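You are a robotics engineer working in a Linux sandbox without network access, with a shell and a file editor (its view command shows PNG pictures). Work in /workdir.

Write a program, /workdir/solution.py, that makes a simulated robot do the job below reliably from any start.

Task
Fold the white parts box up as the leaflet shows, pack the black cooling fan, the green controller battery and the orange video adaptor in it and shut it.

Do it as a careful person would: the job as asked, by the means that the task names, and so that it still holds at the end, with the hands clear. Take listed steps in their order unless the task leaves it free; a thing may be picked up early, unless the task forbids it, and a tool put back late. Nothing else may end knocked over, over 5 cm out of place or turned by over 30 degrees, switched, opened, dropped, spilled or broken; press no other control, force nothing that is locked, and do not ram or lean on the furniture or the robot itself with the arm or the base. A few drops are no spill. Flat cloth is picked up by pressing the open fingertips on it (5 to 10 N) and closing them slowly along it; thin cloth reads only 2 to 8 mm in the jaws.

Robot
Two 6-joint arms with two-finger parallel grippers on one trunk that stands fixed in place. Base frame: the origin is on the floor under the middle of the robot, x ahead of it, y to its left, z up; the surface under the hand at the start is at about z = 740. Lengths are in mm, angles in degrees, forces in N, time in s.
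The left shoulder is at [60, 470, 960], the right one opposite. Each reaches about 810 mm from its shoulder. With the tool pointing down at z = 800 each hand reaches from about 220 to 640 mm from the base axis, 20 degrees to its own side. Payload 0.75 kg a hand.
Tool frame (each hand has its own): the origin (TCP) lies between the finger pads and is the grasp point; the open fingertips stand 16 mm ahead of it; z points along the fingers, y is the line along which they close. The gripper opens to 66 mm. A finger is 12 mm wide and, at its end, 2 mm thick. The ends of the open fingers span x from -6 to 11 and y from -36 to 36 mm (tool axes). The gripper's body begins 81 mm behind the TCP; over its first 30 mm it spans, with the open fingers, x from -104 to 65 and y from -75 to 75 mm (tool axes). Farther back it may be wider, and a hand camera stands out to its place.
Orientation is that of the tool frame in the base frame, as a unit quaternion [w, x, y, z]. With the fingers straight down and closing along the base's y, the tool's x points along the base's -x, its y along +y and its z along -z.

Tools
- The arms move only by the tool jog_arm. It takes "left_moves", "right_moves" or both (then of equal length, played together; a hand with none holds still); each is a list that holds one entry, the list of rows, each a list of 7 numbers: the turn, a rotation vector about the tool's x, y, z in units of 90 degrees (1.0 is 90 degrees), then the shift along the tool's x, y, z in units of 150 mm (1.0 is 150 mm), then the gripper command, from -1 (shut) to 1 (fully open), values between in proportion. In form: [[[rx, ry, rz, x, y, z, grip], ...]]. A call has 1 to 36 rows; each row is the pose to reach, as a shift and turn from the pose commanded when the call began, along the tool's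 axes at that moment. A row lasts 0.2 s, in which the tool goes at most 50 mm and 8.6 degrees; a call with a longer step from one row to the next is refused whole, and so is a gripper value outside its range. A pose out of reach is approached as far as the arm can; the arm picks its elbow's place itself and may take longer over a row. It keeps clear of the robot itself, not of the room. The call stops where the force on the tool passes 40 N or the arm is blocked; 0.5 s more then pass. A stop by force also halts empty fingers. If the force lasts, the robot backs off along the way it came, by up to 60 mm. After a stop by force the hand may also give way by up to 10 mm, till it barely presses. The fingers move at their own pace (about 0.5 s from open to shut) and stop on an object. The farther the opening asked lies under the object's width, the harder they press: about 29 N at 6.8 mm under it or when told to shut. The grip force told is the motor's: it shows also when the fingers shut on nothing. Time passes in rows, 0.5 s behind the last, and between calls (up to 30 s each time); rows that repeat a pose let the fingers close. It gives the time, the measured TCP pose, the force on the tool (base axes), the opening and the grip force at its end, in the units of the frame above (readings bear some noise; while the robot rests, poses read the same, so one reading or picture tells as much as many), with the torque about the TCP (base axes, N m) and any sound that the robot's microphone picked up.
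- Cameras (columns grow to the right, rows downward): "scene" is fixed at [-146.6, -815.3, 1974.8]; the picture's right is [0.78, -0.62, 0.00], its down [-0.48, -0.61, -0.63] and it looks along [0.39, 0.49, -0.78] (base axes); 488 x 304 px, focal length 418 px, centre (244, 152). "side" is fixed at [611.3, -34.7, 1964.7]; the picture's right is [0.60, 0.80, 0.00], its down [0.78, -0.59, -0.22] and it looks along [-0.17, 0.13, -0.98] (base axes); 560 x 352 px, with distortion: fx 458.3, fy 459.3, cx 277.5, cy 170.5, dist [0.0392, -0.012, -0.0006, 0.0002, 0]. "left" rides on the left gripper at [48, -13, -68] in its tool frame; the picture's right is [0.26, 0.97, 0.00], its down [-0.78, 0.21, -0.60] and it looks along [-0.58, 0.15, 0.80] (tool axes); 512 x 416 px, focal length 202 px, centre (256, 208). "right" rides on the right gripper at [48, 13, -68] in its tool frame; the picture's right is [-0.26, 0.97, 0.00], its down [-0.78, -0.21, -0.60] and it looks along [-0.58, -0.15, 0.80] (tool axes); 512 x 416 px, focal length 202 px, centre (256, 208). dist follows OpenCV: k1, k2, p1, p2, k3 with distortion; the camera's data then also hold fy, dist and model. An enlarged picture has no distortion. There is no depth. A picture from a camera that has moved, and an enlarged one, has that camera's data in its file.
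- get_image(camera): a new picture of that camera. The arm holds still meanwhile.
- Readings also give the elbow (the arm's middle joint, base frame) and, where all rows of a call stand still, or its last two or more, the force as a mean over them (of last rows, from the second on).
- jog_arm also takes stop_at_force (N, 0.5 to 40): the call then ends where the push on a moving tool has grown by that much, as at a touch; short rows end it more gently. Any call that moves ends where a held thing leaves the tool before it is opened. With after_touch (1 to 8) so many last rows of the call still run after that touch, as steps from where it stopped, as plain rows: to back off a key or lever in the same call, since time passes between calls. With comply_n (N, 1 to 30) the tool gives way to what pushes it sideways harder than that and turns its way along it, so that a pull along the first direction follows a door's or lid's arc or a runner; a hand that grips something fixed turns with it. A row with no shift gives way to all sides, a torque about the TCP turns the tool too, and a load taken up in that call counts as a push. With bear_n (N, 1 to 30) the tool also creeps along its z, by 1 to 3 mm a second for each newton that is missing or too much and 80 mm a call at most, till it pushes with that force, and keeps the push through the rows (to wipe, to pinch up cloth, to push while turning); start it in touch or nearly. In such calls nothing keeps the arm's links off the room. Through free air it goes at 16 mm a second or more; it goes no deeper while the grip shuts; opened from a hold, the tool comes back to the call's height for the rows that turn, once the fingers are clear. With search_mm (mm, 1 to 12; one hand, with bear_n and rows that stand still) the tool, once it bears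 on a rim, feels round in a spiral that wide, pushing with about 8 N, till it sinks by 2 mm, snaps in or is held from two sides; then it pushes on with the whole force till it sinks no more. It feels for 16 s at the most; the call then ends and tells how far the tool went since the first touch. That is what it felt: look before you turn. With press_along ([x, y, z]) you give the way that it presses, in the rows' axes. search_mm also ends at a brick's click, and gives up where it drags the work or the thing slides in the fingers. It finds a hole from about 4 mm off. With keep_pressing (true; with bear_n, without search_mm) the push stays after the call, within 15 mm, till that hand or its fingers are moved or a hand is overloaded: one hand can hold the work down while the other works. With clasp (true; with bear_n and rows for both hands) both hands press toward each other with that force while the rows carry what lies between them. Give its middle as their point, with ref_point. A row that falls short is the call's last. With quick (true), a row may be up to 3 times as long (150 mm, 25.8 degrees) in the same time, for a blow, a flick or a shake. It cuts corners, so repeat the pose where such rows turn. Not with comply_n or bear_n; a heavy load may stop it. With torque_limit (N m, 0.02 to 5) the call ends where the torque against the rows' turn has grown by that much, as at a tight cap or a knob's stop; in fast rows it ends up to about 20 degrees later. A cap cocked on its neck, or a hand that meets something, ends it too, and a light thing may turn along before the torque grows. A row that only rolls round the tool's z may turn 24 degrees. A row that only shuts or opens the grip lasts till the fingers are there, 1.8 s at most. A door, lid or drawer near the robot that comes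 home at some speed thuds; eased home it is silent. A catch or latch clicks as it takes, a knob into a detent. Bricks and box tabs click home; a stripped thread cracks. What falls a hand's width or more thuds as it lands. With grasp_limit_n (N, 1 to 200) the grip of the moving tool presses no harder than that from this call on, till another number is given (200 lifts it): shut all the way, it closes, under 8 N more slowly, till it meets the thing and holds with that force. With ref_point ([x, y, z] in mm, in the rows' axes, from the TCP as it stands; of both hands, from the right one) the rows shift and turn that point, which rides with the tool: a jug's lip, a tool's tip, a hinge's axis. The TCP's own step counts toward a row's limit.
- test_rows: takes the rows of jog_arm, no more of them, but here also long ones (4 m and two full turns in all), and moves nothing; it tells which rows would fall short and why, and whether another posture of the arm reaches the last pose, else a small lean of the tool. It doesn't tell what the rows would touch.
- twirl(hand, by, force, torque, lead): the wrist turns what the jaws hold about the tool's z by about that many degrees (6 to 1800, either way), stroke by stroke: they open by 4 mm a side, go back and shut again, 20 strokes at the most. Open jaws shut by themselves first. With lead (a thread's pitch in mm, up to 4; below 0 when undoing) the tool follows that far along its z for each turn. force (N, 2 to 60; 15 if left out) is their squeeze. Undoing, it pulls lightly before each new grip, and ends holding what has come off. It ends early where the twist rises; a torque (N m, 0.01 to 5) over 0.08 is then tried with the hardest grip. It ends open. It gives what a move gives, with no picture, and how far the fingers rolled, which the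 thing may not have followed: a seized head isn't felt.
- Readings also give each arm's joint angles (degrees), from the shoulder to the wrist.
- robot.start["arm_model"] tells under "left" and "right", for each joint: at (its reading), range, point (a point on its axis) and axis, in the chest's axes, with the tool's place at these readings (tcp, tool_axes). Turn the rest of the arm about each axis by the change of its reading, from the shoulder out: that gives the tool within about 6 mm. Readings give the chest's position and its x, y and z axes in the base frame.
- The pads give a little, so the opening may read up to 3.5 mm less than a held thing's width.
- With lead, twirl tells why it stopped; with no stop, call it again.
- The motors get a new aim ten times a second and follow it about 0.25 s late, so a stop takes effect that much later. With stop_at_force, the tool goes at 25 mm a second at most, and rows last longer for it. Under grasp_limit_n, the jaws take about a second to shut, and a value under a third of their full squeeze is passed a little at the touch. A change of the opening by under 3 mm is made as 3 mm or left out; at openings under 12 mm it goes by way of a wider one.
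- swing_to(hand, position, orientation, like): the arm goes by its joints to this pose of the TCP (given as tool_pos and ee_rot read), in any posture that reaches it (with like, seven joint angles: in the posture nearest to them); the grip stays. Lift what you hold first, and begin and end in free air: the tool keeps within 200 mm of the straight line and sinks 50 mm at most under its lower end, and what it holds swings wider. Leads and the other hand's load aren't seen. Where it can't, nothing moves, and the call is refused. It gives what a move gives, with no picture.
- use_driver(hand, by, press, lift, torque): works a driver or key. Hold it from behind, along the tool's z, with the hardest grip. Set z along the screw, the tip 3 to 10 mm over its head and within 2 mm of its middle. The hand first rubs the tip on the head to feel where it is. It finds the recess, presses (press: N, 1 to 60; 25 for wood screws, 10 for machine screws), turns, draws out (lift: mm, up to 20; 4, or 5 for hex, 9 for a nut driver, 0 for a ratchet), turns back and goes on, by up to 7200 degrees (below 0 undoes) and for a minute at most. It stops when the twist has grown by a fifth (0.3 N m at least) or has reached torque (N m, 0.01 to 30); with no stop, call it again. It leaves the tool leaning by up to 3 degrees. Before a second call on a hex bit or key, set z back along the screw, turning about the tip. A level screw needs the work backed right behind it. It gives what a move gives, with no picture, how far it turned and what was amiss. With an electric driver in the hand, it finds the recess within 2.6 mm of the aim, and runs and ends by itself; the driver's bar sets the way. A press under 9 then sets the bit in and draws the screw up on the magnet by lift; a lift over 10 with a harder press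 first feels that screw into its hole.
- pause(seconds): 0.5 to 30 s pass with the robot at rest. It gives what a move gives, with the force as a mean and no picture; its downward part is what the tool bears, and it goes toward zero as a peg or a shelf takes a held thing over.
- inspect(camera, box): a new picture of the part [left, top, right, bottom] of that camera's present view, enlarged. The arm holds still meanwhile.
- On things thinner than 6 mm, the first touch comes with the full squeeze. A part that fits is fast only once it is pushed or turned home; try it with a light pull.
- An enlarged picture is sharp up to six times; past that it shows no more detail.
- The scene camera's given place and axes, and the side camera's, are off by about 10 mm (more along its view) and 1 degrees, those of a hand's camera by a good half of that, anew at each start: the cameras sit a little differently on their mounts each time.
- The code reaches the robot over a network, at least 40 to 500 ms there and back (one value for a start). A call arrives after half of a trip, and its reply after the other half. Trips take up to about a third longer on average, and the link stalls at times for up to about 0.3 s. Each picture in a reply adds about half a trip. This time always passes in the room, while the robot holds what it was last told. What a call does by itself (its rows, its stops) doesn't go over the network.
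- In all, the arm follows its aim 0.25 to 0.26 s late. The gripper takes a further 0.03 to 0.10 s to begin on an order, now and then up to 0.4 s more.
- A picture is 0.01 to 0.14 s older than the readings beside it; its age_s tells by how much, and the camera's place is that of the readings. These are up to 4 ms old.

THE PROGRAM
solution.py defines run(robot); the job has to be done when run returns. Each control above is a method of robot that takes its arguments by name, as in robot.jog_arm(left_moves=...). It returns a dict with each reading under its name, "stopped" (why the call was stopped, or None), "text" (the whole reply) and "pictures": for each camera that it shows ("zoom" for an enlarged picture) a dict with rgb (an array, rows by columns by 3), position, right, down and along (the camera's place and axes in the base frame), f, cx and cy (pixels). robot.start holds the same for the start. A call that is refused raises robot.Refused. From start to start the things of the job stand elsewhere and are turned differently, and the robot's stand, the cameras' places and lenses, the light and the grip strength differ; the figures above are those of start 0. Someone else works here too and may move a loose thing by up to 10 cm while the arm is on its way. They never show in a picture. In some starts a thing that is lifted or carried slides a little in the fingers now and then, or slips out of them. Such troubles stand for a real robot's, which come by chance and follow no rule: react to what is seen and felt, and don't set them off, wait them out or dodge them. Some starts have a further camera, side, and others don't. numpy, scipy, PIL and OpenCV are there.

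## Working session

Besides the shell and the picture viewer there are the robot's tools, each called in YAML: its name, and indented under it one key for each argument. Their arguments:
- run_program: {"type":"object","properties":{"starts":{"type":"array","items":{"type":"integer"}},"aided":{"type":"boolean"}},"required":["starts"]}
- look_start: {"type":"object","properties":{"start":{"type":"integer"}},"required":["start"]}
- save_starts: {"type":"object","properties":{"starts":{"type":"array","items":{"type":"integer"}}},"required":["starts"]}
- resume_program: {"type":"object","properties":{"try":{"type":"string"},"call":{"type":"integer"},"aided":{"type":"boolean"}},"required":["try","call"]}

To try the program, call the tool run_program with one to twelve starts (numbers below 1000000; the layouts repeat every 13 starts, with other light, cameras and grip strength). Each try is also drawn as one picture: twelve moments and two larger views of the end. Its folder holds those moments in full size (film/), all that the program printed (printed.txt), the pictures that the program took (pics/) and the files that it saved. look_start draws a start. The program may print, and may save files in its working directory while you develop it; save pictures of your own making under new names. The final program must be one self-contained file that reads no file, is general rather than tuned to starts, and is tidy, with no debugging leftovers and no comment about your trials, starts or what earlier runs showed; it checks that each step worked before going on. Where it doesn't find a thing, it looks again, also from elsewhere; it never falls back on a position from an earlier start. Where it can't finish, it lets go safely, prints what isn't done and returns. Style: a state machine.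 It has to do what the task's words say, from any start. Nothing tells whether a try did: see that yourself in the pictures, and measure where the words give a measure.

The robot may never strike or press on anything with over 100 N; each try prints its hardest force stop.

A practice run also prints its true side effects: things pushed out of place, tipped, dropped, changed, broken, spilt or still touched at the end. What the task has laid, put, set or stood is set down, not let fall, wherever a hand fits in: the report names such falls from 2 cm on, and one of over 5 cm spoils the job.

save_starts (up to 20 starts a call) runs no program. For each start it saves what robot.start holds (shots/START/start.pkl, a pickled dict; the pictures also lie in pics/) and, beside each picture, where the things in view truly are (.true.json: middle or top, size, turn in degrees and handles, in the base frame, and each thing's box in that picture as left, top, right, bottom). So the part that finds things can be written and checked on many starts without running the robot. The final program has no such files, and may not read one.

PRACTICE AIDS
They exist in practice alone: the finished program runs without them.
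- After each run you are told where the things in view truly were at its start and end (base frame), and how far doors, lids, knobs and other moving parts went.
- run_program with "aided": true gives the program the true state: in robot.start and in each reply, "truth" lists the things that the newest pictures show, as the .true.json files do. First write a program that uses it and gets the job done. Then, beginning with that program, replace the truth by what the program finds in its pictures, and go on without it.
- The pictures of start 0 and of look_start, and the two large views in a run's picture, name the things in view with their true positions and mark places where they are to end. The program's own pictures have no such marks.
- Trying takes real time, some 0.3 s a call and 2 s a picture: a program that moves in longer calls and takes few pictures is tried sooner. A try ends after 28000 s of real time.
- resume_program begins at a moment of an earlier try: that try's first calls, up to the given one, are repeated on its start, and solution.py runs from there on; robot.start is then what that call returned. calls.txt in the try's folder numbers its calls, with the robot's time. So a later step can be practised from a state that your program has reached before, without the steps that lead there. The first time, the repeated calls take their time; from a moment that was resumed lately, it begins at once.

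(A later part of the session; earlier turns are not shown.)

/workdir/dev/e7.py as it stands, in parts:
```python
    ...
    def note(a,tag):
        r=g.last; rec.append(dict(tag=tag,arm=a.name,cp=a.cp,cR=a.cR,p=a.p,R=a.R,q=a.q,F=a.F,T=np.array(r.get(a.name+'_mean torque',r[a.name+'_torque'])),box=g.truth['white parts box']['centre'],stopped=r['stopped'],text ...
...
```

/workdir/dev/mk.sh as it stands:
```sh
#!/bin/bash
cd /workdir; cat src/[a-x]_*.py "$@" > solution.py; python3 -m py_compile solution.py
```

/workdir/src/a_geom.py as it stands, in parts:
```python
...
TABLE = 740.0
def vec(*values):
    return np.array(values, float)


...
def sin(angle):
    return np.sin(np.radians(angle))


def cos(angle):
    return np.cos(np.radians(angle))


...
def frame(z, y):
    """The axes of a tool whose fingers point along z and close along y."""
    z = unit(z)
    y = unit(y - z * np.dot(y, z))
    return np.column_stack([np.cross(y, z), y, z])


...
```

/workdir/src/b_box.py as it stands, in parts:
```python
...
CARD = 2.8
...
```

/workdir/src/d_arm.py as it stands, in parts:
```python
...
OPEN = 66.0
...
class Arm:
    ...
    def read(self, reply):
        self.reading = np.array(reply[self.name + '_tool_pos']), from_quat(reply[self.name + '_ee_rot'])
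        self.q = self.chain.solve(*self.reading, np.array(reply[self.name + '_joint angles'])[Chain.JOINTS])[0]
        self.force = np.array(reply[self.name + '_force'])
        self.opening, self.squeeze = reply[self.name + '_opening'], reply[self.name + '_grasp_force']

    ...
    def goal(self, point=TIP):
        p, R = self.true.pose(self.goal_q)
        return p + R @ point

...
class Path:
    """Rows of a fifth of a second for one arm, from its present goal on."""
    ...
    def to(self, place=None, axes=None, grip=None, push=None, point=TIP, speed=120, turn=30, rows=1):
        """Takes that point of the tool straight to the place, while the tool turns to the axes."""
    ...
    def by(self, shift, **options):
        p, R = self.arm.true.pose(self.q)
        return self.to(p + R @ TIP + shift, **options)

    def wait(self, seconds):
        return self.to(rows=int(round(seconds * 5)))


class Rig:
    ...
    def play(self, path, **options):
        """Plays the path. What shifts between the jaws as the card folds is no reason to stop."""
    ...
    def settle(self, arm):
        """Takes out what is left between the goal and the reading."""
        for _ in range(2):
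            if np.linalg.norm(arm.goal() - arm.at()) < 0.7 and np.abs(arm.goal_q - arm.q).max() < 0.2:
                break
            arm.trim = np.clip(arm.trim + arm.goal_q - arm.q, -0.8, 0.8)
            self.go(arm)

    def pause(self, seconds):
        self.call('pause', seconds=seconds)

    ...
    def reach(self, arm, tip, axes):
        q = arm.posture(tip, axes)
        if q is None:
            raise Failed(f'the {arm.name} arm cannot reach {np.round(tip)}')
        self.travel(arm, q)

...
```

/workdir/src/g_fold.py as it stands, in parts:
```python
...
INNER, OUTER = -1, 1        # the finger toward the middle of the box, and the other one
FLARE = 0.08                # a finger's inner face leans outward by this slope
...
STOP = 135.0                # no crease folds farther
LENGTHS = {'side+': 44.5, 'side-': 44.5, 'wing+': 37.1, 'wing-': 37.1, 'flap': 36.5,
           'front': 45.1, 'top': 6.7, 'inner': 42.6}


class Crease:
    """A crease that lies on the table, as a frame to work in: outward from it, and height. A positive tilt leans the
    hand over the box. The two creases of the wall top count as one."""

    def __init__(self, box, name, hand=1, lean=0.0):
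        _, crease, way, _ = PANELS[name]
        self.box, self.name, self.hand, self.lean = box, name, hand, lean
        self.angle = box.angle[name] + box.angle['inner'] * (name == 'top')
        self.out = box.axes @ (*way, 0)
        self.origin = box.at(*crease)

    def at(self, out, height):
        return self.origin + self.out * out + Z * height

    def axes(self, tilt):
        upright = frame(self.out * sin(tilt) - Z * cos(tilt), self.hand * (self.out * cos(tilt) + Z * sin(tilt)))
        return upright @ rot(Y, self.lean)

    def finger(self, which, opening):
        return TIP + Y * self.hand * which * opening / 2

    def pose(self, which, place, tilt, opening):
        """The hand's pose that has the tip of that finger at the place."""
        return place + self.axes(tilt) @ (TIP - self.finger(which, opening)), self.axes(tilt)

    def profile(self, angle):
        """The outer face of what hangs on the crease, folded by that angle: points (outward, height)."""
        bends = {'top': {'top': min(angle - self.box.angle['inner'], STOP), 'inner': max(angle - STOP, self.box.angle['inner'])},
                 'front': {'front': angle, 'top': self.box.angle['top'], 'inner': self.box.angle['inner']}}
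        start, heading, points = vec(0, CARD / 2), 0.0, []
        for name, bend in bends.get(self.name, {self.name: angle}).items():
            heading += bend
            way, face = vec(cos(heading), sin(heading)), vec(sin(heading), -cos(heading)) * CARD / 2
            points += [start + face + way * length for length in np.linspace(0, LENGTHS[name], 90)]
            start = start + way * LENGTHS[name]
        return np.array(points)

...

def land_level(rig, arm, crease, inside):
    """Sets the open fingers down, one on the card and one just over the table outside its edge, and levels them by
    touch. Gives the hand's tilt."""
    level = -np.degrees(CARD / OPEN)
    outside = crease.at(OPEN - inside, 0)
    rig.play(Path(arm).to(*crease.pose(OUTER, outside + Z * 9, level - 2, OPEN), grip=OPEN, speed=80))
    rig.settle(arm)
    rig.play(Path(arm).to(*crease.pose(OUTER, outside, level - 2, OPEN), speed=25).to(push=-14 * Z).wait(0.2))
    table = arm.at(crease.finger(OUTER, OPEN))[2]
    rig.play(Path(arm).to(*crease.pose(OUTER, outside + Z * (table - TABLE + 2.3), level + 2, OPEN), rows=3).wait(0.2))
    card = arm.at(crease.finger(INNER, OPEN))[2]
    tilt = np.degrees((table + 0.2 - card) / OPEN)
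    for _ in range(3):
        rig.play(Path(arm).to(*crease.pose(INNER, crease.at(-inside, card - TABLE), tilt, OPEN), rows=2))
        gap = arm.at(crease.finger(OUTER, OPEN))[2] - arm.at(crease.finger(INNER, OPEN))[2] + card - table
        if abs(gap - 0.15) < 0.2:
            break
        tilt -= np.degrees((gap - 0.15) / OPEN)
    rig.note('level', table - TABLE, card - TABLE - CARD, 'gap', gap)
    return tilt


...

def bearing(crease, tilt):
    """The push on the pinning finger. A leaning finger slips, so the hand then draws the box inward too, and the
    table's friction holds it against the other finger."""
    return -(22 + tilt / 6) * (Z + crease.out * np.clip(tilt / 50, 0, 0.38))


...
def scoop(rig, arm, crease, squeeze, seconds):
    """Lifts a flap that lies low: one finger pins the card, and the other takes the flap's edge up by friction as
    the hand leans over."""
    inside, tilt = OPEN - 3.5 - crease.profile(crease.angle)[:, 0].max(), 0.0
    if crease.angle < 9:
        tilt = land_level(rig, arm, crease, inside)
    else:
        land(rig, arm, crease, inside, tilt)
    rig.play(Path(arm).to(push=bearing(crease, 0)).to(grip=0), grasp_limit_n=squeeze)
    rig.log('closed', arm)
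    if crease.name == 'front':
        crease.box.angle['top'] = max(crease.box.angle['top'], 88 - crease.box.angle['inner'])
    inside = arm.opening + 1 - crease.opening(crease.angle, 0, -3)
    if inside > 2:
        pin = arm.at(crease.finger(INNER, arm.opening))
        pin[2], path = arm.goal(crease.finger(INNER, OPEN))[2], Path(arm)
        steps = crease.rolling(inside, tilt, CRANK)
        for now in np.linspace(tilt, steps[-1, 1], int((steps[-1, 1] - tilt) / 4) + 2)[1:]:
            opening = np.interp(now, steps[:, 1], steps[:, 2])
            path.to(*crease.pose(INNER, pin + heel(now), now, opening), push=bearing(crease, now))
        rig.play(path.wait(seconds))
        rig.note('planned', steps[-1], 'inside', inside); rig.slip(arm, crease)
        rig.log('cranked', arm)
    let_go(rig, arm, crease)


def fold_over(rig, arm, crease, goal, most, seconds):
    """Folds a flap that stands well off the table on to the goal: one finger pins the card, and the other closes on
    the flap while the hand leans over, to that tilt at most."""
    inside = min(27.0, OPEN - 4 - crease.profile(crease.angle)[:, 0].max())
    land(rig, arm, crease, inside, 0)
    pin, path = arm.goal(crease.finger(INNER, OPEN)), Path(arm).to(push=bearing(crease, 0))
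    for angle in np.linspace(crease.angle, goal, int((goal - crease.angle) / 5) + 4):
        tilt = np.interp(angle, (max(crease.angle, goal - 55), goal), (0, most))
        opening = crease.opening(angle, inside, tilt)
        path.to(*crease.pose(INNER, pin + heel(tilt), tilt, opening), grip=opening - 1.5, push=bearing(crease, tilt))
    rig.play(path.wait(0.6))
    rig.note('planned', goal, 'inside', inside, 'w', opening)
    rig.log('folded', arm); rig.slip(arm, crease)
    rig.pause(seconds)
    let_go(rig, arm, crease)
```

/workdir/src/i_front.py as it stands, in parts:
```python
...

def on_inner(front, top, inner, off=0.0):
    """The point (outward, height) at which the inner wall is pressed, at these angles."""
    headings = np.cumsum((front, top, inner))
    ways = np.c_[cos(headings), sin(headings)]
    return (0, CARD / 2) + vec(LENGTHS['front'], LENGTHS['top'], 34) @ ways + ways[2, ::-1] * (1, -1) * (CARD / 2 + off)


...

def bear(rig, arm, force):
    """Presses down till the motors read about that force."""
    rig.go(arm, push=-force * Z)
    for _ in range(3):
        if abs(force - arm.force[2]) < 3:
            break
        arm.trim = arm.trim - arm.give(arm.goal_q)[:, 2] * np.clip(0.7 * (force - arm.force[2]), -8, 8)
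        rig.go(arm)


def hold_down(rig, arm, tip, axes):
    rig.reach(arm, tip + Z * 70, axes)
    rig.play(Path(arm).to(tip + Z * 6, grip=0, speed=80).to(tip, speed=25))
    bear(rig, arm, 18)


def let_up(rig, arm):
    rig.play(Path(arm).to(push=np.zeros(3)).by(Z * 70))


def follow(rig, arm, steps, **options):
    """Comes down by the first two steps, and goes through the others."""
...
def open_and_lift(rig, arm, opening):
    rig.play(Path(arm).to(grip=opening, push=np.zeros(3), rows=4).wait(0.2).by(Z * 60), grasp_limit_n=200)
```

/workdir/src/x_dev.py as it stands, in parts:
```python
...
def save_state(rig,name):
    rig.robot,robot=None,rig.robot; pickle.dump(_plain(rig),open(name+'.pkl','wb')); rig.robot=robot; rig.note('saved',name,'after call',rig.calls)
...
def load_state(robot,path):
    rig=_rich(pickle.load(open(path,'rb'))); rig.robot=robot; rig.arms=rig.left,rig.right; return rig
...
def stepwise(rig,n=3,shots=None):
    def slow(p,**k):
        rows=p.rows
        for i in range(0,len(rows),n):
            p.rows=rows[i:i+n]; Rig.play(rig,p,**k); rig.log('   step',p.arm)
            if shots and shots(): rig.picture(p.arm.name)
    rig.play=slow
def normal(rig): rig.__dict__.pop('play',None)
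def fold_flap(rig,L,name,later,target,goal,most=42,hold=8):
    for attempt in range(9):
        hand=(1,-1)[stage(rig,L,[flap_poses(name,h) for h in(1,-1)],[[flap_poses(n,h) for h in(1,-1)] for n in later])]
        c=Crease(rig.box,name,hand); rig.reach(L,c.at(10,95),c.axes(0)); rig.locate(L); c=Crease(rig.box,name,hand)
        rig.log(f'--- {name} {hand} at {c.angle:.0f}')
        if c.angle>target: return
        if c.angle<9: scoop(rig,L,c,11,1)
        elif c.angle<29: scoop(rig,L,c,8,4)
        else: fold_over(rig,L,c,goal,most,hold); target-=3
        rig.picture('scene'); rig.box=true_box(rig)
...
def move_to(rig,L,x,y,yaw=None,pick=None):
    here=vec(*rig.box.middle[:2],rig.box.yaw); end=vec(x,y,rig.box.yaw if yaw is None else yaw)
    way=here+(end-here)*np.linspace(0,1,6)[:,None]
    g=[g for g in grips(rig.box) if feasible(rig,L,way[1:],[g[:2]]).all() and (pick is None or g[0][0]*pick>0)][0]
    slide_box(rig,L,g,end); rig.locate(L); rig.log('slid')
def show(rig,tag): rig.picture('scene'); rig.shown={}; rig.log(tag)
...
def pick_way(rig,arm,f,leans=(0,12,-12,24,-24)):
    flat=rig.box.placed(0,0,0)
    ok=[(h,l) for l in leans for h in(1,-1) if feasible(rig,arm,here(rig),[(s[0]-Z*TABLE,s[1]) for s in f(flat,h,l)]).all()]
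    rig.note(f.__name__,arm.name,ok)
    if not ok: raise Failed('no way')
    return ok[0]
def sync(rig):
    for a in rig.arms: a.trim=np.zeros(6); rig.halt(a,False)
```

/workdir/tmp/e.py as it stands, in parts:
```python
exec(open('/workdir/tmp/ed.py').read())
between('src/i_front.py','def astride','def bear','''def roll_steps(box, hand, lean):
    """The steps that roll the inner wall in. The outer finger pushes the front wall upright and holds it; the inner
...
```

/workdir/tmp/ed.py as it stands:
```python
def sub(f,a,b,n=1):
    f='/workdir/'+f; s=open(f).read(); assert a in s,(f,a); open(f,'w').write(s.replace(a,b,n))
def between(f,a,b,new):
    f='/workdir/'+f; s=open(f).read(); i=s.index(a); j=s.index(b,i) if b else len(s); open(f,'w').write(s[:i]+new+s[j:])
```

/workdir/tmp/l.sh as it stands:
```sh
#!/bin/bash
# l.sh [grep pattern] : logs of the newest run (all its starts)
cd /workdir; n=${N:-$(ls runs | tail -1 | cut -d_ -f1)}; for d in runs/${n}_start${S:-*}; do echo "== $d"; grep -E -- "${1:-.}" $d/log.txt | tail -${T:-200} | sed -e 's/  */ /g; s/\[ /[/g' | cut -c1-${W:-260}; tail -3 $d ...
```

```bash
cd /workdir; W=400 tmp/l.sh | sed 's/||.*//'
```

```text
== runs/055_start1
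925s #463 L: [353, 79, 741] 10 | l e[-2.4 1.6 -1.3] F[2 -2 22] w0.0 g22.5
925s saved ready after call 463
927s #464 step: [353, 79, 741] 10 | r e[-1.9 -0.2 2.1] F[1 0 3] w66.1 g0.1 
928s #465 step: [353, 79, 741] 10 | r e[-0.5 1.6 2.4] F[1 1 4] w66.1 g0.1 
929s #466 step: [353, 79, 741] 10 | r e[-2.5 1.1 1.1] F[-6 -6 5] w66.1 g0.1 
930s #467 step: [353, 79, 741] 10 | r e[0.5 1.7 0.5] F[-3 -3 5] w66.1 g0.1 
931s #468 step: [353, 79, 741] 10 | r e[0.4 -0.1 -1.6] F[-3 -3 2] w66.1 g0.0 
933s #469 step: [353, 79, 743] 10 t1 front ear+=81 front=58 | r e[0.2 -1. 0.1] F[0 -2 -3] w66.1 g0.1 
934s #470 step: [353, 79, 741] 10 front ear+=92 front ear-=92 front=81 | r e[1.5 -3.4 -2.5] F[-6 -12 6] w66.1 g0.2 
936s #471 step: [353, 79, 742] 10 front ear+=86 front ear-=86 front=70 top=74 inner=5 | r e[1.6 -5.2 -4.6] F[2 -5 0] w56.2 g10.6 
938s #472 step: [353, 79, 742] 10 t1 front ear+=92 front ear-=92 front=73 top=84 inner=7 | r e[1.1 -3.1 -3.2] F[-2 -9 4] w53.1 g10.5 
939s #473 step: [353, 79, 743] 10 t1 front ear+=89 front ear-=89 top=96 inner=9 | r e[1.6 -2.5 -2.6] F[-6 -12 3] w49.3 g10.5 
941s #474 step: [353, 79, 741] 10 front=75 top=92 inner=17 | r e[1.9 -2.8 -0.8] F[-7 -10 5] w49.1 g10.7 
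943s #475 step: [353, 79, 741] 10 side+=90 top=94 inner=13 | r e[2. -1.2 1.8] F[-9 -14 10] w47.3 g9.8 
945s #476 step: [353, 79, 741] 10 inner=9 | r e[1.8 2.5 7.5] F[5 11 5] w47.2 g11.6 
946s #477 step: [353, 79, 741] 10 front=73 | r e[1.4 5.5 8.9] F[5 12 4] w47.2 g11.4 
948s #478 step: [353, 79, 742] 10 front=66 | r e[1.4 5.7 9.2] F[6 11 4] w47.2 g11.3 
950s #479 step: [353, 79, 742] 10 | r e[1.4 5.5 9.1] F[4 8 3] w47.2 g11.7 
950s saved pinched after call 479
950s #480 step: [353, 79, 742] 10 top=96 | r e[1.3 5.5 9. ] F[-2 -1 7] w47.2 g11.7 
951s #481 step: [353, 79, 742] 10 inner=11 | r e[1.3 5.3 8.6] F[-2 0 12] w47.0 g11.0 
952s #482 step: [353, 79, 742] 10 front=61 inner=13 | r e[0.9 2.6 4.4] F[-2 -5 13] w47.0 g9.8 
 !! stopped in row 1 (right hand): the held thing left the tool; the commanded pose is now the measured one
954s #484 step: [353, 80, 742] 10 front ear+=80 front ear-=80 front=57 top=61 inner=2 | l e[-2.6 1.9 -1.2] F[0 1 10] w0.0 g22.4 
954s #484 step: [353, 80, 742] 10 | r e[1.2 -11.7 -12.4] F[2 3 2] w19.3 g10.5 
955s #485 step: [353, 80, 742] 10 | r e[1.2 -11.6 -12.5] F[9 11 10] w19.1 g10.4 
957s dict_keys(['stopped', 'text', 'time_s', 'left_tool_pos', 'left_ee_rot', 'left_force', 'left_mean force', 'left_torque', 'left_opening', 'left_grasp_force', 'left_joint angles', 'left_elbow', 'right_tool_pos', 'right_ee_rot', 'right_force', 'right_mean force', 'right_torque', 'right_opening', 'right_grasp_force', 'right_joint angles', 'right_elbow', 'chest position', 'chest axes', 'truth', 'pi
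959s #487 L: [353, 80, 742] 10 front ear+=78 front ear-=78 front=53 top=64 | l e[-2.6 1.7 -1.2] F[-1 1 11] w0.0 g22.2
961s #488 L: [353, 80, 742] 10 side+=77 | l e[2.4 -2.6 4.8] F[0 0 -6] w0.0 g22.2
961s #491 end: [353, 80, 742] 10 side+=77 front ear+=78 front ear-=78 back ear+=67 back ear-=75 front=53 top=64 inner=3
961s saved rolled after call 491
```

```bash
cd /workdir; python3 - <<'E'
exec(open('tmp/ed.py').read())
between('src/i_front.py','def on_inner','def bear','''def break_steps(box, hand):
    """The steps that take the inner wall, held by its faces, down onto its own crease and bend it over there."""
    crease, top = Crease(box, 'top', hand), LENGTHS['top']
    plan = [(0, 62, 0, 34, 0), (0, 17, 0, 34, 0), (0, 17, 0, 0, 0), (0, 17, 0, 0, 0), (0.7 * top, 17 - 0.3 * top, 0, 0, 10)]
    plan += [(top - 9 * sin(tilt), CARD / 2 + 9 * cos(tilt), tilt, 0, 18) for tilt in (0, 15, 30, 45)]
    return [(crease.at(out, height), crease.axes(tilt), opening, -push * Z) for out, height, tilt, opening, push in plan]


def on_inner(top, inner, off=0.0):
    """The point (outward, height) at which the inner wall is pressed, with the front wall upright."""
    headings = np.cumsum((90, top, inner))
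    ways = np.c_[cos(headings), sin(headings)]
    return (0, CARD / 2) + vec(LENGTHS['front'], LENGTHS['top'], 31) @ ways + ways[2, ::-1] * (1, -1) * (CARD / 2 + off)


def roll_steps(box, hand, leans):
    """The steps that roll the inner wall in. The outer finger pushes the front wall upright and holds it; the inner
    one takes the inner wall down behind the ears."""
    crease, front = Crease(box, 'front', hand, leans[0]), box.angle['front']

    def wall(angle):
        return vec(cos(angle), sin(angle)) * 38 + vec(sin(angle), 1 - cos(angle)) * CARD / 2

    points = [wall(front) + (18, 45), wall(front) + (18, 0)] + [wall(angle) for angle in np.linspace(front, 94, 4)]
    steps = [(*crease.pose(OUTER, crease.at(*point), -42, OPEN), OPEN, -1.5 * min(index // 2, 3) * crease.out)
             for index, point in enumerate(points)]
    plan = [(on_inner(5, 75, 10), -42)] + [(on_inner(top, inner), tilt) for top, inner, tilt in (
        (8, 80, -32), (14, 92, -20), (20, 104, -12), (28, 114, -6), (40, 120, -2), (55, 116, 0), (68, 112, 0))]
    for point, tilt in plan:
        crease.lean = np.interp(point[1], (20, 70), leans[::-1])
        opening = (CARD / 2 - point[0]) / cos(tilt) - 1
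        steps.append((*crease.pose(INNER, crease.at(*point), tilt, opening), opening, -3 * crease.out))
    return steps


''')
sub('src/g_fold.py','(22 + tilt / 6)','(18 + tilt / 8)')
E
cat > dev/f9.py <<'E'
@guarded
def run(robot):
    rig=load_state(robot,'/workdir/runs/042_start1/top.pkl'); L,R=rig.arms; sync(rig); rig.locate(L)
    way=pick_way(rig,L,lambda b,h,l:break_steps(b,h),leans=(0,)); steps=break_steps(rig.box,way[0])
    rig.reach(L,*steps[0][:2]); stepwise(rig,3); follow(rig,L,steps); normal(rig); rig.pause(8); rig.log('held',L)
    c=Crease(rig.box,'top',way[0]); rig.play(Path(L).to(push=0*Z).to(c.at(6.7,12),c.axes(0),grip=30).by(Z*70)); rig.locate(L); show(rig,'broken'); save_state(rig,'broken')
    fold_flap(rig,L,'front',[],45,93,34); save_state(rig,'front')
    move_to(rig,L,380,220,0,1); move_to(rig,L,350,75,10)
    hold_down(rig,L,rig.box.at(0,170,CARD),frame(-Z,Y)); rig.log('held',L); show(rig,'ready')
    steps=roll_steps(rig.box,-1,(-12,-12)); rig.reach(R,*steps[0][:2]); rig.locate(R); save_state(rig,'ready')
    steps=roll_steps(rig.box,-1,(-12,-12))
    stepwise(rig,4); follow(rig,R,steps,grasp_limit_n=12); rig.play(Path(R).to(grip=0).wait(0.6)); save_state(rig,'pinched')
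    stepwise(rig,1)
    rig.play(Path(R).to(push=-25*Z,rows=5))
    normal(rig); open_and_lift(rig,R,55)
    rig.log('L',L); let_up(rig,L); rig.log('L',L); rig.locate(R); show(rig,'end'); save_state(rig,'rolled')
E
dev/mk.sh dev/f9.py
```

```text
(no output)
```

resume_program:
  try: "042_start1"
  call: 378
  aided: true

```text
start 1: the program ran to its end; ended at 1081 s after 175 calls; force stops 0; side effects: none; picture: runs/056_start1/film.png
truly, at the start (base frame, mm): white parts box middle [445.0, 85.0, 741.0], turned 8.0 degrees; black cooling fan middle [330.0, -191.0, 748.0], turned -58.0 degrees; white parts box inside top [445.0, 86.0, 743.0], turned 8.0 degrees; green controller battery middle [455.0, -177.0, 748.0], turned 96.0 degrees; orange video adaptor middle [597.0, -122.0, 748.0], turned -104.0 degrees; white parts box left side middle [337.0, 69.0, 741.0], turned to 0.0 degrees (shut 90.0, open 0.0); white parts box left back ear middle [323.0, 167.0, 741.0], turned to 0.0 degrees (shut 90.0, open 0.0); white parts box left front ear middle [351.0, -32.0, 741.0], turned to -0.0 degrees (shut 90.0, open 0.0); white parts box back wall middle [431.0, 183.0, 741.0], turned to -0.0 degrees (shut 90.0, open 0.0); white parts box front wall middle [459.0, -14.0, 741.0], turned to -0.0 degrees (shut 90.0, open 0.0); white parts box wall top middle [463.0, -39.0, 741.0], turned to -0.0 degrees (shut 90.0, open 0.0); white parts box left lid wing middle [319.0, 265.0, 741.0], turned to 0.0 degrees (shut 90.0, open 0.0); white parts box inner wall middle [466.0, -65.0, 741.0], turned to 0.0 degrees (shut 90.0, open 0.0); white parts box lid middle [418.0, 276.0, 741.0], turned to 0.0 degrees (shut 90.0, open 0.0); white parts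 box right side middle [553.0, 100.0, 741.0], turned to 0.0 degrees (shut 90.0, open 0.0); white parts box right back ear middle [539.0, 198.0, 741.0], turned to 0.0 degrees (shut 90.0, open 0.0)
truly, at the end (base frame, mm): white parts box middle [352.0, 83.0, 742.0], turned 11.0 degrees; black cooling fan middle [330.0, -191.0, 748.0], turned -58.0 degrees; white parts box inside top [352.0, 85.0, 743.0], turned 11.0 degrees; green controller battery middle [455.0, -177.0, 748.0], turned 96.0 degrees; orange video adaptor middle [597.0, -122.0, 748.0], turned -104.0 degrees; white parts box left front ear middle [303.0, -12.0, 770.0], turned to 67.9 degrees (shut 90.0, open 0.0); white parts box front wall middle [371.0, -15.0, 742.0], turned to 0.1 degrees (shut 90.0, open 0.0); white parts box right front ear middle [431.0, 12.0, 768.0], turned to 67.6 degrees (shut 90.0, open 0.0); white parts box lid middle [317.0, 273.0, 741.0], turned to 0.1 degrees (shut 90.0, open 0.0); white parts box wall top middle [375.0, -40.0, 743.0], turned to 19.0 degrees (shut 90.0, open 0.0); white parts box inner wall middle [380.0, -63.0, 752.0], turned to 1.3 degrees (shut 90.0, open 0.0); white parts box back wall middle [334.0, 181.0, 742.0], turned to -0.1 degrees (shut 90.0, open 0.0); white parts box right back ear middle [403.0, 177.0, 767.0], turned to 66.5 degrees (shut 90.0, open 0.0); white parts box left back ear middle [271.0, 149.0, 769.0], turned to 75.2 degrees (shut 90.0, open 0.0); white parts box right lid wing middle [414.0, 294.0, 742.0], turned to 0.3 degrees (shut 90.0, open 0.0); white parts box left side middle [262.0, 66.0, 764.0], turned to 76.1 degrees (shut 90.0, open 0.0)
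truly, parts that move: white parts box left side turns from 90 (shut) to 0 (open) degrees: 0 at the start, 0 to 76.2 on the way, 76.1 at the end; white parts box left back ear turns from 90 (shut) to 0 (open) degrees: 0 at the start, 0 to 76.5 on the way, 75.2 at the end; white parts box left front ear turns from 90 (shut) to 0 (open) degrees: -0 at the start, -0 to 81.4 on the way, 67.9 at the end; white parts box back wall turns from 90 (shut) to 0 (open) degrees: -0 at the start, -0.1 to 0.2 on the way, -0.1 at the end; white parts box front wall turns from 90 (shut) to 0 (open) degrees: -0 at the start, -3.1 to 1.2 on the way, 0.1 at the end; white parts box wall top turns from 90 (shut) to 0 (open) degrees: -0 at the start, -0 to 128.2 on the way, 19 at the end; white parts box left lid wing turns from 90 (shut) to 0 (open) degrees: 0 at the start, 0 to 0.3 on the way, 0.3 at the end; white parts box inner wall turns from 90 (shut) to 0 (open) degrees: 0 at the start, -0.7 to 14.3 on the way, 1.3 at the end
```

```bash
cd /workdir; W=200 tmp/l.sh | sed 's/||.*//'
```

```text
== runs/056_start1
772s <lambda> left [(-1, 0)]
774s #384 step: [434, 343, 742] -18 | l e[-0.8 0.7 -2.5] F[0 -1 4] w66.1 g0.0
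776s #385 step: [434, 343, 742] -18 | l e[-0.3 1.5 -1.9] F[2 -2 4] w34.0 g0.1
777s #386 step: [434, 343, 742] -18 | l e[-0.1 1.4 -2.1] F[0 0 4] w34.0 g0.1
778s #387 step: [434, 343, 742] -18 | l e[0.1 1. -3. ] F[4 -2 1] w34.0 g0.1
779s #388 step: [434, 343, 742] -18 | l e[-0.3 1.2 -3.2] F[2 -1 -3] w34.0 g0.0
780s #389 step: [434, 344, 742] -18 top=83 inner=7 | l e[-1.9 1.4 -3.9] F[4 -4 0] w2.0 g29.1
782s #390 step: [430, 339, 742] -17 | l e[-3.6 1.2 -1.6] F[-5 4 3] w2.0 g29.0
783s #391 step: [430, 338, 742] -17 top=87 | l e[-2.1 2.2 2.5] F[8 -4 12] w2.0 g29.3
784s #392 step: [430, 338, 742] -17 top=103 | l e[-1.7 2.7 2.5] F[1 2 18] w2.0 g28.8
786s #393 step: [430, 338, 741] -17 front ear+=74 front ear-=74 top=118 | l e[-1.6 3.1 2.4] F[-3 5 18] w2.0 g28.6
787s #394 step: [430, 338, 742] -17 front ear+=81 front ear-=81 top=128 | l e[-1.4 3.5 2.1] F[-9 5 17] w2.0 g28.9
795s #395 held: [431, 338, 741] -17 | l e[-1. 3.1 2.1] F[-6 5 15] w2.0 g29.2
799s #399 broken: [433, 344, 741] -17 side+=76 side-=76 front ear+=68 front ear-=69 back ear+=67 back ear-=76 top=76 inner=4
799s saved broken after call 399
801s #402 --- front -1 at 1: [433, 344, 741] -17 
809s level 1.1 -1.1 gap 0.2
815s #409 closed: [430, 345, 741] -17 | l e[-1.8 1. 0. ] F[1 -2 27] w64.3 g8.7
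821s planned [59.2 41.7 57.6] inside 19.0
821s A inside 2.1 z 11.9 tilt 41.8
821s #410 cranked: [429, 351, 742] -16 top=19 | l e[2.3 21.8 -11.5] F[-7 1 4] w0.0 g0.0
825s #411 released: [427, 349, 742] -17 | l e[-3. 1.3 -2.9] F[-1 0 -6] w66.1 g0.0
826s #415 --- front -1 at 0: [427, 349, 742] -17 
835s level -1.5 -1.2 gap 0.1
841s #422 closed: [425, 344, 742] -17 | l e[-3.9 -0.4 -0.1] F[2 -4 18] w58.9 g8.8
847s planned [56.2 42. 54.1] inside 13.5
847s A inside -46.6 z 7.4 tilt 42.7
847s #423 cranked: [427, 372, 742] -14 top=74 inner=11 | l e[6.6 17.4 -4.5] F[-4 3 7] w30.8 g5.8
851s #424 released: [423, 374, 742] -15 top=34 inner=4 | l e[-1.5 -0.3 1.3] F[1 0 -6] w66.1 g0.0
853s #428 --- front -1 at -0: [423, 374, 742] -15 
862s level 1.5 -1.2 gap 0.1
868s #436 closed: [420, 370, 742] -15 | l e[1.8 16. -0.1] F[1 6 18] w28.3 g6.2
873s #437 released: [410, 354, 742] -16 top=19 | l e[-1.5 -0.6 1.8] F[0 -2 -6] w66.1 g0.1
874s #441 --- front -1 at -0: [410, 354, 742] -16 
883s level -1.2 -1.1 gap 0.2
889s #448 closed: [410, 353, 742] -16 | l e[0.8 1.2 -0.2] F[1 1 23] w57.8 g8.5
895s planned [55.9 41.7 53.2] inside 12.4
895s A inside -37.7 z 7.1 tilt 41.4
895s #449 cranked: [408, 364, 742] -14 top=96 inner=10 | l e[3. 14.9 -7.7] F[-4 0 6] w22.0 g1.8
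900s #450 released: [408, 374, 742] -14 top=40 inner=4 | l e[-1. -0.1 -1.4] F[0 1 -7] w66.1 g0.1
901s #454 --- front -1 at -0: [408, 374, 742] -14 
910s level 1.5 -0.7 gap 0.1
916s #461 closed: [404, 378, 742] -14 | l e[-6.5 -1.6 -0.3] F[3 -6 14] w32.0 g4.8
919s #462 released: [397, 362, 742] -15 top=19 | l e[-2.3 -1.5 3.2] F[0 0 -6] w65.9 g0.0
920s #466 --- front -1 at -1: [397, 362, 742] -15 
929s level -1.5 -1.2 gap 0.1
935s #473 closed: [395, 358, 742] -15 | l e[-0.5 -1.4 -0. ] F[-4 0 20] w55.6 g9.2
941s planned [52.9 42. 52.1] inside 10.1
941s A inside -46.2 z 4.4 tilt 42.8
941s #474 cranked: [397, 378, 742] -14 top=64 inner=7 | l e[2.8 10. -3.7] F[-2 -2 11] w40.0 g8.9
945s #475 released: [395, 379, 742] -14 top=32 inner=4 | l e[-0.5 -0.2 0.1] F[0 -1 -7] w65.9 g0.0
947s #479 --- front -1 at -0: [395, 379, 742] -14 
955s level 1.4 -1.1 gap 0.0
961s #486 closed: [393, 379, 741] -14 | l e[-1. 1.9 -0.3] F[2 0 20] w61.9 g8.4
967s planned [55.9 41.9 55. ] inside 16.5
967s A inside -34.5 z 17.5 tilt 42.3
967s #487 cranked: [392, 385, 742] -14 top=19 | l e[6. 14.5 -5.2] F[-6 -1 4] w0.0 g2.0
970s #488 released: [392, 385, 742] -14 | l e[-0.5 -0.9 1.8] F[1 0 -6] w66.1 g0.1
972s #492 --- front -1 at 0: [392, 385, 742] -14 
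981s level -1.4 -1.2 gap 0.3
987s #499 closed: [391, 381, 742] -14 | l e[-2.7 0.6 -0.1] F[-2 1 20] w59.4 g8.9
993s planned [58. 42. 54.] inside 14.0
993s A inside -47.2 z 7.0 tilt 42.7
993s #500 cranked: [392, 407, 742] -12 top=67 inner=10 | l e[3.8 13.8 -3.7] F[-4 2 8] w34.4 g8.1
998s #501 released: [388, 407, 742] -13 top=31 inner=4 | l e[-1.1 -0.4 -0.1] F[0 0 -7] w65.9 g0.1
999s #505 --- front -1 at -0: [388, 407, 742] -13 
1008s level 1.2 -1.1 gap 0.3
1014s #512 closed: [385, 407, 742] -13 | l e[-2.7 3.1 -0. ] F[0 0 23] w61.2 g9.0
1020s planned [55.9 41.8 54.5] inside 15.8
1020s A inside -32.5 z 18.0 tilt 41.9
1020s #513 cranked: [384, 411, 742] -13 top=19 | l e[4.2 14.3 -4.4] F[-5 0 3] w0.0 g11.5
1023s #514 released: [384, 411, 742] -13 | l e[-0.3 0.3 2. ] F[-1 0 -7] w66.1 g0.2
1023s saved front after call 515
1035s #520 slid: [383, 223, 741] 0 side+=81
1044s #525 slid: [351, 81, 742] 10 
1051s #528 held: [351, 81, 741] 10 | l e[-0.1 1.4 -1.3] F[3 -2 19] w0.0 g21.9
1051s #529 ready: [351, 81, 741] 10 side+=81 side-=76 front ear+=68 front ear-=68 back ear+=66 back ear-=75
1055s saved ready after call 532
1056s #533 step: [351, 81, 741] 10 top=19 | r e[-0.3 1. -1.5] F[-4 -3 4] w66.1 g0.1 
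1058s #534 step: [351, 81, 742] 10 front=-2 | r e[-0.1 1.9 3.9] F[-6 -8 9] w65.7 g0.2 
1059s #535 step: [351, 81, 742] 10 | r e[1.2 2.5 3.6] F[-7 -7 11] w65.2 g0.0 
1060s #536 step: [351, 81, 742] 10 | r e[1.8 3. 3.1] F[-5 -6 14] w64.6 g0.0 
1061s #537 step: [351, 82, 742] 10 | r e[-7.8 1.5 -8.4] F[1 1 -7] w66.1 g0.2 
1063s #538 step: [351, 82, 742] 10 | r e[-13.3 4.1 -7. ] F[-6 -8 4] w66.1 g0.1 
1065s #539 step: [351, 82, 742] 10 | r e[-12.9 4.6 -6.9] F[-5 -7 2] w38.2 g0.0 
1066s #540 step: [351, 82, 742] 10 | r e[-13.1 6.4 -6.2] F[-7 -10 3] w30.1 g0.1 
1068s #541 step: [351, 82, 742] 10 | r e[-13.5 5.7 -6.4] F[-6 -12 2] w17.1 g0.0 
1070s #542 step: [351, 82, 742] 10 | r e[-6.3 2.3 -5.9] F[5 8 -3] w10.1 g0.0 
1072s #543 step: [351, 82, 742] 10 | r e[-6.9 1.5 -7.5] F[5 8 -4] w0.0 g16.1 
1072s saved pinched after call 543
1073s #544 step: [351, 82, 742] 10 | r e[-7.6 -0.2 -7.6] F[-1 -2 0] w0.0 g15.7 
1074s #545 step: [351, 82, 742] 10 | r e[-6.8 -1.4 -9.2] F[0 0 3] w0.0 g16.3 
1074s #546 step: [351, 82, 741] 10 | r e[-8.9 -6.3 -15.5] F[2 4 5] w0.0 g15.8 
1075s #547 step: [351, 82, 741] 10 | r e[-9. -6.3 -15.9] F[6 10 14] w0.0 g15.7 
1076s #548 step: [351, 82, 741] 10 | r e[-9. -6.3 -16. ] F[-2 0 17] w0.0 g15.8 
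1079s #549 L: [352, 83, 742] 11 | l e[0.3 2.7 -1.5] F[1 -1 20] w0.0 g22.4
1080s #550 L: [352, 83, 742] 11 | l e[0.3 -0. 0.8] F[0 1 -6] w0.0 g22.3
1080s #553 end: [352, 83, 742] 11 side-=76 front ear+=68 front ear-=68 back ear+=66 back ear-=75 top=19
1080s saved rolled after call 553
```

```bash
cd /workdir; cp src/g_fold.py tmp/g_fold_v2.py; python3 - <<'E'
exec(open('tmp/ed.py').read())
between('src/g_fold.py','LENGTHS =','class Crease','''LENGTHS = {'side+': 44.5, 'side-': 44.5, 'wing+': 37.1, 'wing-': 37.1, 'flap': 36.5,
           'front': 45.1, 'top': 6.7, 'inner': 42.6}


''')
sub('src/g_fold.py',''' A positive tilt leans the
    hand over the box. The two creases of the wall top count as one."""''',''' A positive tilt leans the
    hand over the box."""''')
sub('src/g_fold.py',"""        self.angle = box.angle[name] + box.angle['inner'] * (name == 'top')
""","""        self.angle = box.angle[name] + box.angle['top'] * (name == 'inner')
        self.room = 3.5 if name == 'inner' else 27.0
""")
between('src/g_fold.py',"        bends = {'top'","            heading += bend","""        riders = {name: self.box.angle[name] for name in ('top', 'inner') if self.name == 'front'}
        start, heading, points = vec(0, CARD / 2), 0.0, []
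        for name, bend in {self.name: angle, **riders}.items():
""")
between('src/g_fold.py','def land_level','def bearing','''def nudge(rig, arm, crease, height, tilt, push):
    """Comes down outside the flap and nudges its edge with the outer finger, which lines the box up with the hand.
    Gives the hand's opening and the outer fingertip's place."""
    profile = crease.profile(crease.angle)
    edge = (profile[:, 0] + (profile[:, 1] - height) * (np.tan(np.radians(tilt)) - FLARE)).max()
    opening = min(OPEN, edge + crease.room)

    def pose(out, up):
        return crease.pose(OUTER, crease.at(out, up), tilt, opening)

    rig.play(Path(arm).to(*pose(profile[:, 0].max() + 9, profile[:, 1].max() + 14), grip=opening)
             .to(*pose(profile[:, 0].max() + 9, height + 5), speed=80))
    rig.settle(arm)
    rig.play(Path(arm).to(*pose(edge + 8, height), speed=25).to(push=-push * Z).to(*pose(edge - 5, height), speed=25))
    crease.origin = crease.origin + crease.out * ((arm.at(crease.finger(OUTER, opening)) - crease.origin) @ crease.out - edge)
    rig.log('nudged', arm); rig.slip(arm, crease)
    return opening, edge


def land_level(rig, arm, crease):
    """Sets the fingers down, one on the card and one just over the table at its edge, and levels them by touch.
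    Gives the hand's tilt."""
    opening, edge = nudge(rig, arm, crease, 0, -6, 10)
    inner, outer = crease.finger(INNER, opening), crease.finger(OUTER, opening)
    table, rocked = arm.at(outer)[2], np.degrees((2.3 - CARD) / opening)
    rig.play(Path(arm).to(*crease.pose(OUTER, crease.at(edge, table - TABLE + 2.3), rocked, opening), push=-14 * Z, rows=3).wait(0.2))
    card = arm.at(inner)[2]
    tilt = np.degrees((table + 0.2 - card) / opening)
    for _ in range(3):
        rig.play(Path(arm).to(*crease.pose(INNER, crease.at(edge - opening, card - TABLE), tilt, opening), rows=2))
        gap = arm.at(outer)[2] - arm.at(inner)[2] + card - table
        if abs(gap - 0.15) < 0.2:
            break
        tilt -= np.degrees((gap - 0.15) / opening)
    rig.note('level', table - TABLE, card - TABLE - CARD, 'gap', gap)
    return tilt


def land(rig, arm, crease):
    """Sets the hand down astride the raised flap, its inner finger on the card. Gives how far inside the crease."""
    opening, edge = nudge(rig, arm, crease, CARD + 3, 0, 0)
    rig.play(Path(arm).to(*crease.pose(INNER, crease.at(edge - opening, CARD), 0, opening), rows=2).to(push=-14 * Z))
    return opening - edge


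''')
between('src/g_fold.py',"    inside, tilt = OPEN - 3.5","    rig.play(Path(arm).to(push=bearing(crease, 0)).to(grip=0)","""    tilt = 0.0
    if crease.angle < 9:
        tilt = land_level(rig, arm, crease)
    else:
        land(rig, arm, crease)
    pinning = crease.finger(INNER, arm.grip)
""")
sub('src/g_fold.py',"crease.box.angle['top'] = max(crease.box.angle['top'], 88 - crease.box.angle['inner'])","crease.box.angle['inner'] = max(crease.box.angle['inner'], 88 - crease.box.angle['top'])")
sub('src/g_fold.py',"arm.goal(crease.finger(INNER, OPEN))[2], Path(arm)","arm.goal(pinning)[2], Path(arm)")
sub('src/g_fold.py',"if inside > 2:","if inside > 0:")
sub('src/g_fold.py',"""    inside = min(27.0, OPEN - 4 - crease.profile(crease.angle)[:, 0].max())
    land(rig, arm, crease, inside, 0)
    pin, path = arm.goal(crease.finger(INNER, OPEN)),""","""    inside = land(rig, arm, crease)
    pin, path = arm.goal(crease.finger(INNER, arm.grip)),""")
between('src/i_front.py','def break_steps','def on_inner','')
E
cat > dev/f9.py <<'E'
@guarded
def run(robot):
    rig=load_state(robot,'/workdir/runs/040_start1/ears.pkl'); L,R=rig.arms; sync(rig); rig.locate(L)
    fold_flap(rig,L,'inner',['front'],72,135,42,4); save_state(rig,'inner')
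    if rig.box.angle['inner']<50: return
    fold_flap(rig,L,'front',[],45,93,34,4); save_state(rig,'front')
E
sed -i 's/for attempt in range(9):/for attempt in range(5):/' src/x_dev.py; dev/mk.sh dev/f9.py
```

```text
(no output)
```

resume_program:
  try: "040_start1"
  call: 332
  aided: true

```text
start 1: the program crashed; ended at 724 s after 27 calls; force stops 0; side effects: parts box roll is still touched; parts box inner is still touched; picture: runs/057_start1/film.png
truly, at the start (base frame, mm): white parts box middle [445.0, 85.0, 741.0], turned 8.0 degrees; black cooling fan middle [330.0, -191.0, 748.0], turned -58.0 degrees; white parts box inside top [445.0, 86.0, 743.0], turned 8.0 degrees; green controller battery middle [455.0, -177.0, 748.0], turned 96.0 degrees; orange video adaptor middle [597.0, -122.0, 748.0], turned -104.0 degrees; white parts box left side middle [337.0, 69.0, 741.0], turned to 0.0 degrees (shut 90.0, open 0.0); white parts box left back ear middle [323.0, 167.0, 741.0], turned to 0.0 degrees (shut 90.0, open 0.0); white parts box left front ear middle [351.0, -32.0, 741.0], turned to -0.0 degrees (shut 90.0, open 0.0); white parts box back wall middle [431.0, 183.0, 741.0], turned to -0.0 degrees (shut 90.0, open 0.0); white parts box front wall middle [459.0, -14.0, 741.0], turned to -0.0 degrees (shut 90.0, open 0.0); white parts box wall top middle [463.0, -39.0, 741.0], turned to -0.0 degrees (shut 90.0, open 0.0); white parts box left lid wing middle [319.0, 265.0, 741.0], turned to 0.0 degrees (shut 90.0, open 0.0); white parts box inner wall middle [466.0, -65.0, 741.0], turned to 0.0 degrees (shut 90.0, open 0.0); white parts box lid middle [418.0, 276.0, 741.0], turned to 0.0 degrees (shut 90.0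, open 0.0); white parts box right side middle [553.0, 100.0, 741.0], turned to 0.0 degrees (shut 90.0, open 0.0); white parts box right back ear middle [539.0, 198.0, 741.0], turned to 0.0 degrees (shut 90.0, open 0.0)
truly, at the end (base frame, mm): white parts box middle [430.0, 278.0, 742.0], turned -24.0 degrees; black cooling fan middle [330.0, -191.0, 748.0], turned -58.0 degrees; white parts box inside top [430.0, 280.0, 743.0], turned -24.0 degrees; green controller battery middle [455.0, -177.0, 748.0], turned 96.0 degrees; orange video adaptor middle [597.0, -122.0, 748.0], turned -104.0 degrees; white parts box inner wall middle [368.0, 141.0, 741.0], turned to 0.5 degrees (shut 90.0, open 0.0); white parts box wall top middle [378.0, 164.0, 741.0], turned to -0.4 degrees (shut 90.0, open 0.0); white parts box front wall middle [389.0, 188.0, 742.0], turned to -0.1 degrees (shut 90.0, open 0.0); white parts box right front ear middle [456.0, 175.0, 770.0], turned to 68.0 degrees (shut 90.0, open 0.0); white parts box left front ear middle [335.0, 229.0, 770.0], turned to 68.4 degrees (shut 90.0, open 0.0); white parts box right side middle [514.0, 241.0, 763.0], turned to 75.7 degrees (shut 90.0, open 0.0); white parts box left side middle [346.0, 316.0, 764.0], turned to 76.1 degrees (shut 90.0, open 0.0); white parts box left back ear middle [400.0, 378.0, 769.0], turned to 76.4 degrees (shut 90.0, open 0.0); white parts box right back ear middle [527.0, 326.0, 769.0], turned to 67.4 degrees (shut 90.0, open 0.0); white parts box back wall middle [470.0, 369.0, 742.0], turned to 0.0 degrees (shut 90.0, open 0.0); red test plug middle [445.0, -362.0, 745.0], turned 90.0 degrees
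truly, parts that move: white parts box left side turns from 90 (shut) to 0 (open) degrees: 0 at the start, 0 to 76.1 on the way, 76.1 at the end; white parts box left back ear turns from 90 (shut) to 0 (open) degrees: 0 at the start, 0 to 76.5 on the way, 76.4 at the end; white parts box left front ear turns from 90 (shut) to 0 (open) degrees: -0 at the start, -0 to 68.5 on the way, 68.4 at the end; white parts box back wall turns from 90 (shut) to 0 (open) degrees: -0 at the start, -0 to -0 on the way, 0 at the end; white parts box front wall turns from 90 (shut) to 0 (open) degrees: -0 at the start, -0.1 to -0 on the way, -0.1 at the end; white parts box wall top turns from 90 (shut) to 0 (open) degrees: -0 at the start, -0.6 to 0.9 on the way, -0.4 at the end; white parts box left lid wing turns from 90 (shut) to 0 (open) degrees: 0 at the start, 0 to 0.3 on the way, 0.3 at the end; white parts box inner wall turns from 90 (shut) to 0 (open) degrees: 0 at the start, 0 to 0.8 on the way, 0.5 at the end
Traceback (most recent call last):
  File "solution.py", line 1292, in run
    try: f(robot)
         ~^^^^^^^
  File "solution.py", line 1359, in run
    fold_flap(rig,L,'inner',['front'],72,135,42,4); save_state(rig,'inner')
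    ~~~~~~~~~^^^^^^^^^^^^^^^^^^^^^^^^^^^^^^^^^^^^^
  File "solution.py", line 1328, in fold_flap
    if c.angle<9: scoop(rig,L,c,11,1)
                  ~~~~~^^^^^^^^^^^^^^
  File "solution.py", line 1088, in scoop
    inside = arm.opening + 1 - crease.opening(crease.angle, 0, -3)
                               ~~~~~~~~~~~~~~^^^^^^^^^^^^^^^^^^^^^
  File "solution.py", line 983, in opening
    return across[up >= 0].max()
           ~~~~~~~~~~~~~~~~~~~^^
ValueError: zero-size array to reduction operation maximum which has no identity
```

```bash
cd /workdir; W=200 tmp/l.sh | sed 's/||.*//'
```

```text
== runs/057_start1
691s #339 --- inner -1 at 1: [428, 278, 742] -24 
697s #343 nudged: [428, 278, 742] -24 | l e[-4.7 -9. -1.5] F[7 -12 1] w46.6 g1.8
697s A inside -1.6 z 3.1 tilt -5.5
701s level -1.3 -1.3 gap 0.1
707s #347 closed: [428, 276, 742] -24 | l e[0.6 0.9 0.3] F[-2 2 19] w40.1 g9.1
712s #348 released: [430, 279, 742] -24 | l e[-0. -3.4 3.2] F[0 -1 -6] w66.1 g0.1
713s #352 --- inner -1 at 0: [430, 279, 742] -24 
719s #356 nudged: [430, 279, 742] -24 | l e[-5.3 -7.3 -1.4] F[6 -12 2] w46.4 g2.1
719s A inside -0.5 z 3.2 tilt -5.4
722s level -1.2 -1.3 gap 0.3
724s #359 closed: [430, 278, 742] -24 | l e[-0.7 2.4 -0.2] F[-4 4 20] w41.2 g9.1
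    return umr_maximum(a, axis, None, out, keepdims, initial, where)
ValueError: zero-size array to reduction operation maximum which has no identity
```

```bash
cd /workdir; python3 - <<'E'
exec(open('tmp/ed.py').read())
between('src/g_fold.py','def nudge','def bearing','''def come_beside(rig, arm, crease, height, tilt):
    """Comes down with the outer fingertip outside the flap, to that height. Gives how far out that fingertip meets
    the flap."""
    profile = crease.profile(crease.angle)
    edge = (profile[:, 0] + profile[:, 1] * (np.tan(np.radians(tilt)) - FLARE)).max() + 0.3
    opening, out = min(OPEN, edge + crease.room), profile[:, 0].max() + 8
    rig.play(Path(arm).to(*crease.pose(OUTER, crease.at(out, profile[:, 1].max() + 14), tilt, opening), grip=opening)
             .to(*crease.pose(OUTER, crease.at(out, height), tilt, opening), speed=80))
    rig.settle(arm)
    return edge


def nudge(rig, arm, crease, edge, height, tilt):
    """Nudges the flap with the outer finger, which lines the box up with the hand."""
    rig.play(Path(arm).to(*crease.pose(OUTER, crease.at(edge - 5, height), tilt, arm.grip), speed=25))
    crease.origin += crease.out * ((arm.at(crease.finger(OUTER, arm.grip)) - crease.origin) @ crease.out - edge)
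    rig.log('nudged', arm); rig.slip(arm, crease)


def land_level(rig, arm, crease):
    """Sets the fingers down, one on the card and one just over the table at its edge, and levels them by touch.
    Gives the hand's tilt."""
    edge = come_beside(rig, arm, crease, 6, -6)
    opening = arm.grip
    inner, outer = crease.finger(INNER, opening), crease.finger(OUTER, opening)
    rig.play(Path(arm).by(-6 * Z, speed=25).to(push=-14 * Z).wait(0.2))
    table = arm.at(outer)[2] - TABLE
    rig.play(Path(arm).by(Z * (table + 1.2), push=np.zeros(3)))
    nudge(rig, arm, crease, edge, table + 1.2, -6)
    rig.play(Path(arm).to(*crease.pose(OUTER, crease.at(edge, table + 2), -1, opening)).to(push=-14 * Z).wait(0.2))
    card = arm.at(inner)[2] - TABLE
    tilt = np.degrees((table + 0.2 - card) / opening)
    for _ in range(3):
        rig.play(Path(arm).to(*crease.pose(INNER, crease.at(edge - opening, card), tilt, opening), rows=2))
        gap = arm.at(outer)[2] - arm.at(inner)[2] + card - table
        if abs(gap - 0.15) < 0.2:
            break
        tilt -= np.degrees((gap - 0.15) / opening)
    rig.note('level', table, card - CARD, 'gap', gap); rig.slip(arm, crease)
    return tilt


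def land(rig, arm, crease):
    """Sets the hand down astride the raised flap, its inner finger on the card. Gives how far inside the crease."""
    edge = come_beside(rig, arm, crease, CARD + 3, 0)
    nudge(rig, arm, crease, edge, CARD + 3, 0)
    rig.play(Path(arm).to(*crease.pose(OUTER, crease.at(edge, CARD), 0, arm.grip), rows=2).to(push=-14 * Z))
    return arm.grip - edge


''')
sub('src/g_fold.py',"return across[up >= 0].max()","return across[up >= min(0, up.max() - 1)].max()")
sub('src/g_fold.py',"self.angle = box.angle[name] + box.angle['top'] * (name == 'inner')","self.angle = max(0, box.angle[name] + box.angle['top'] * (name == 'inner'))")
E
dev/mk.sh dev/f9.py
```

```text
(no output)
```

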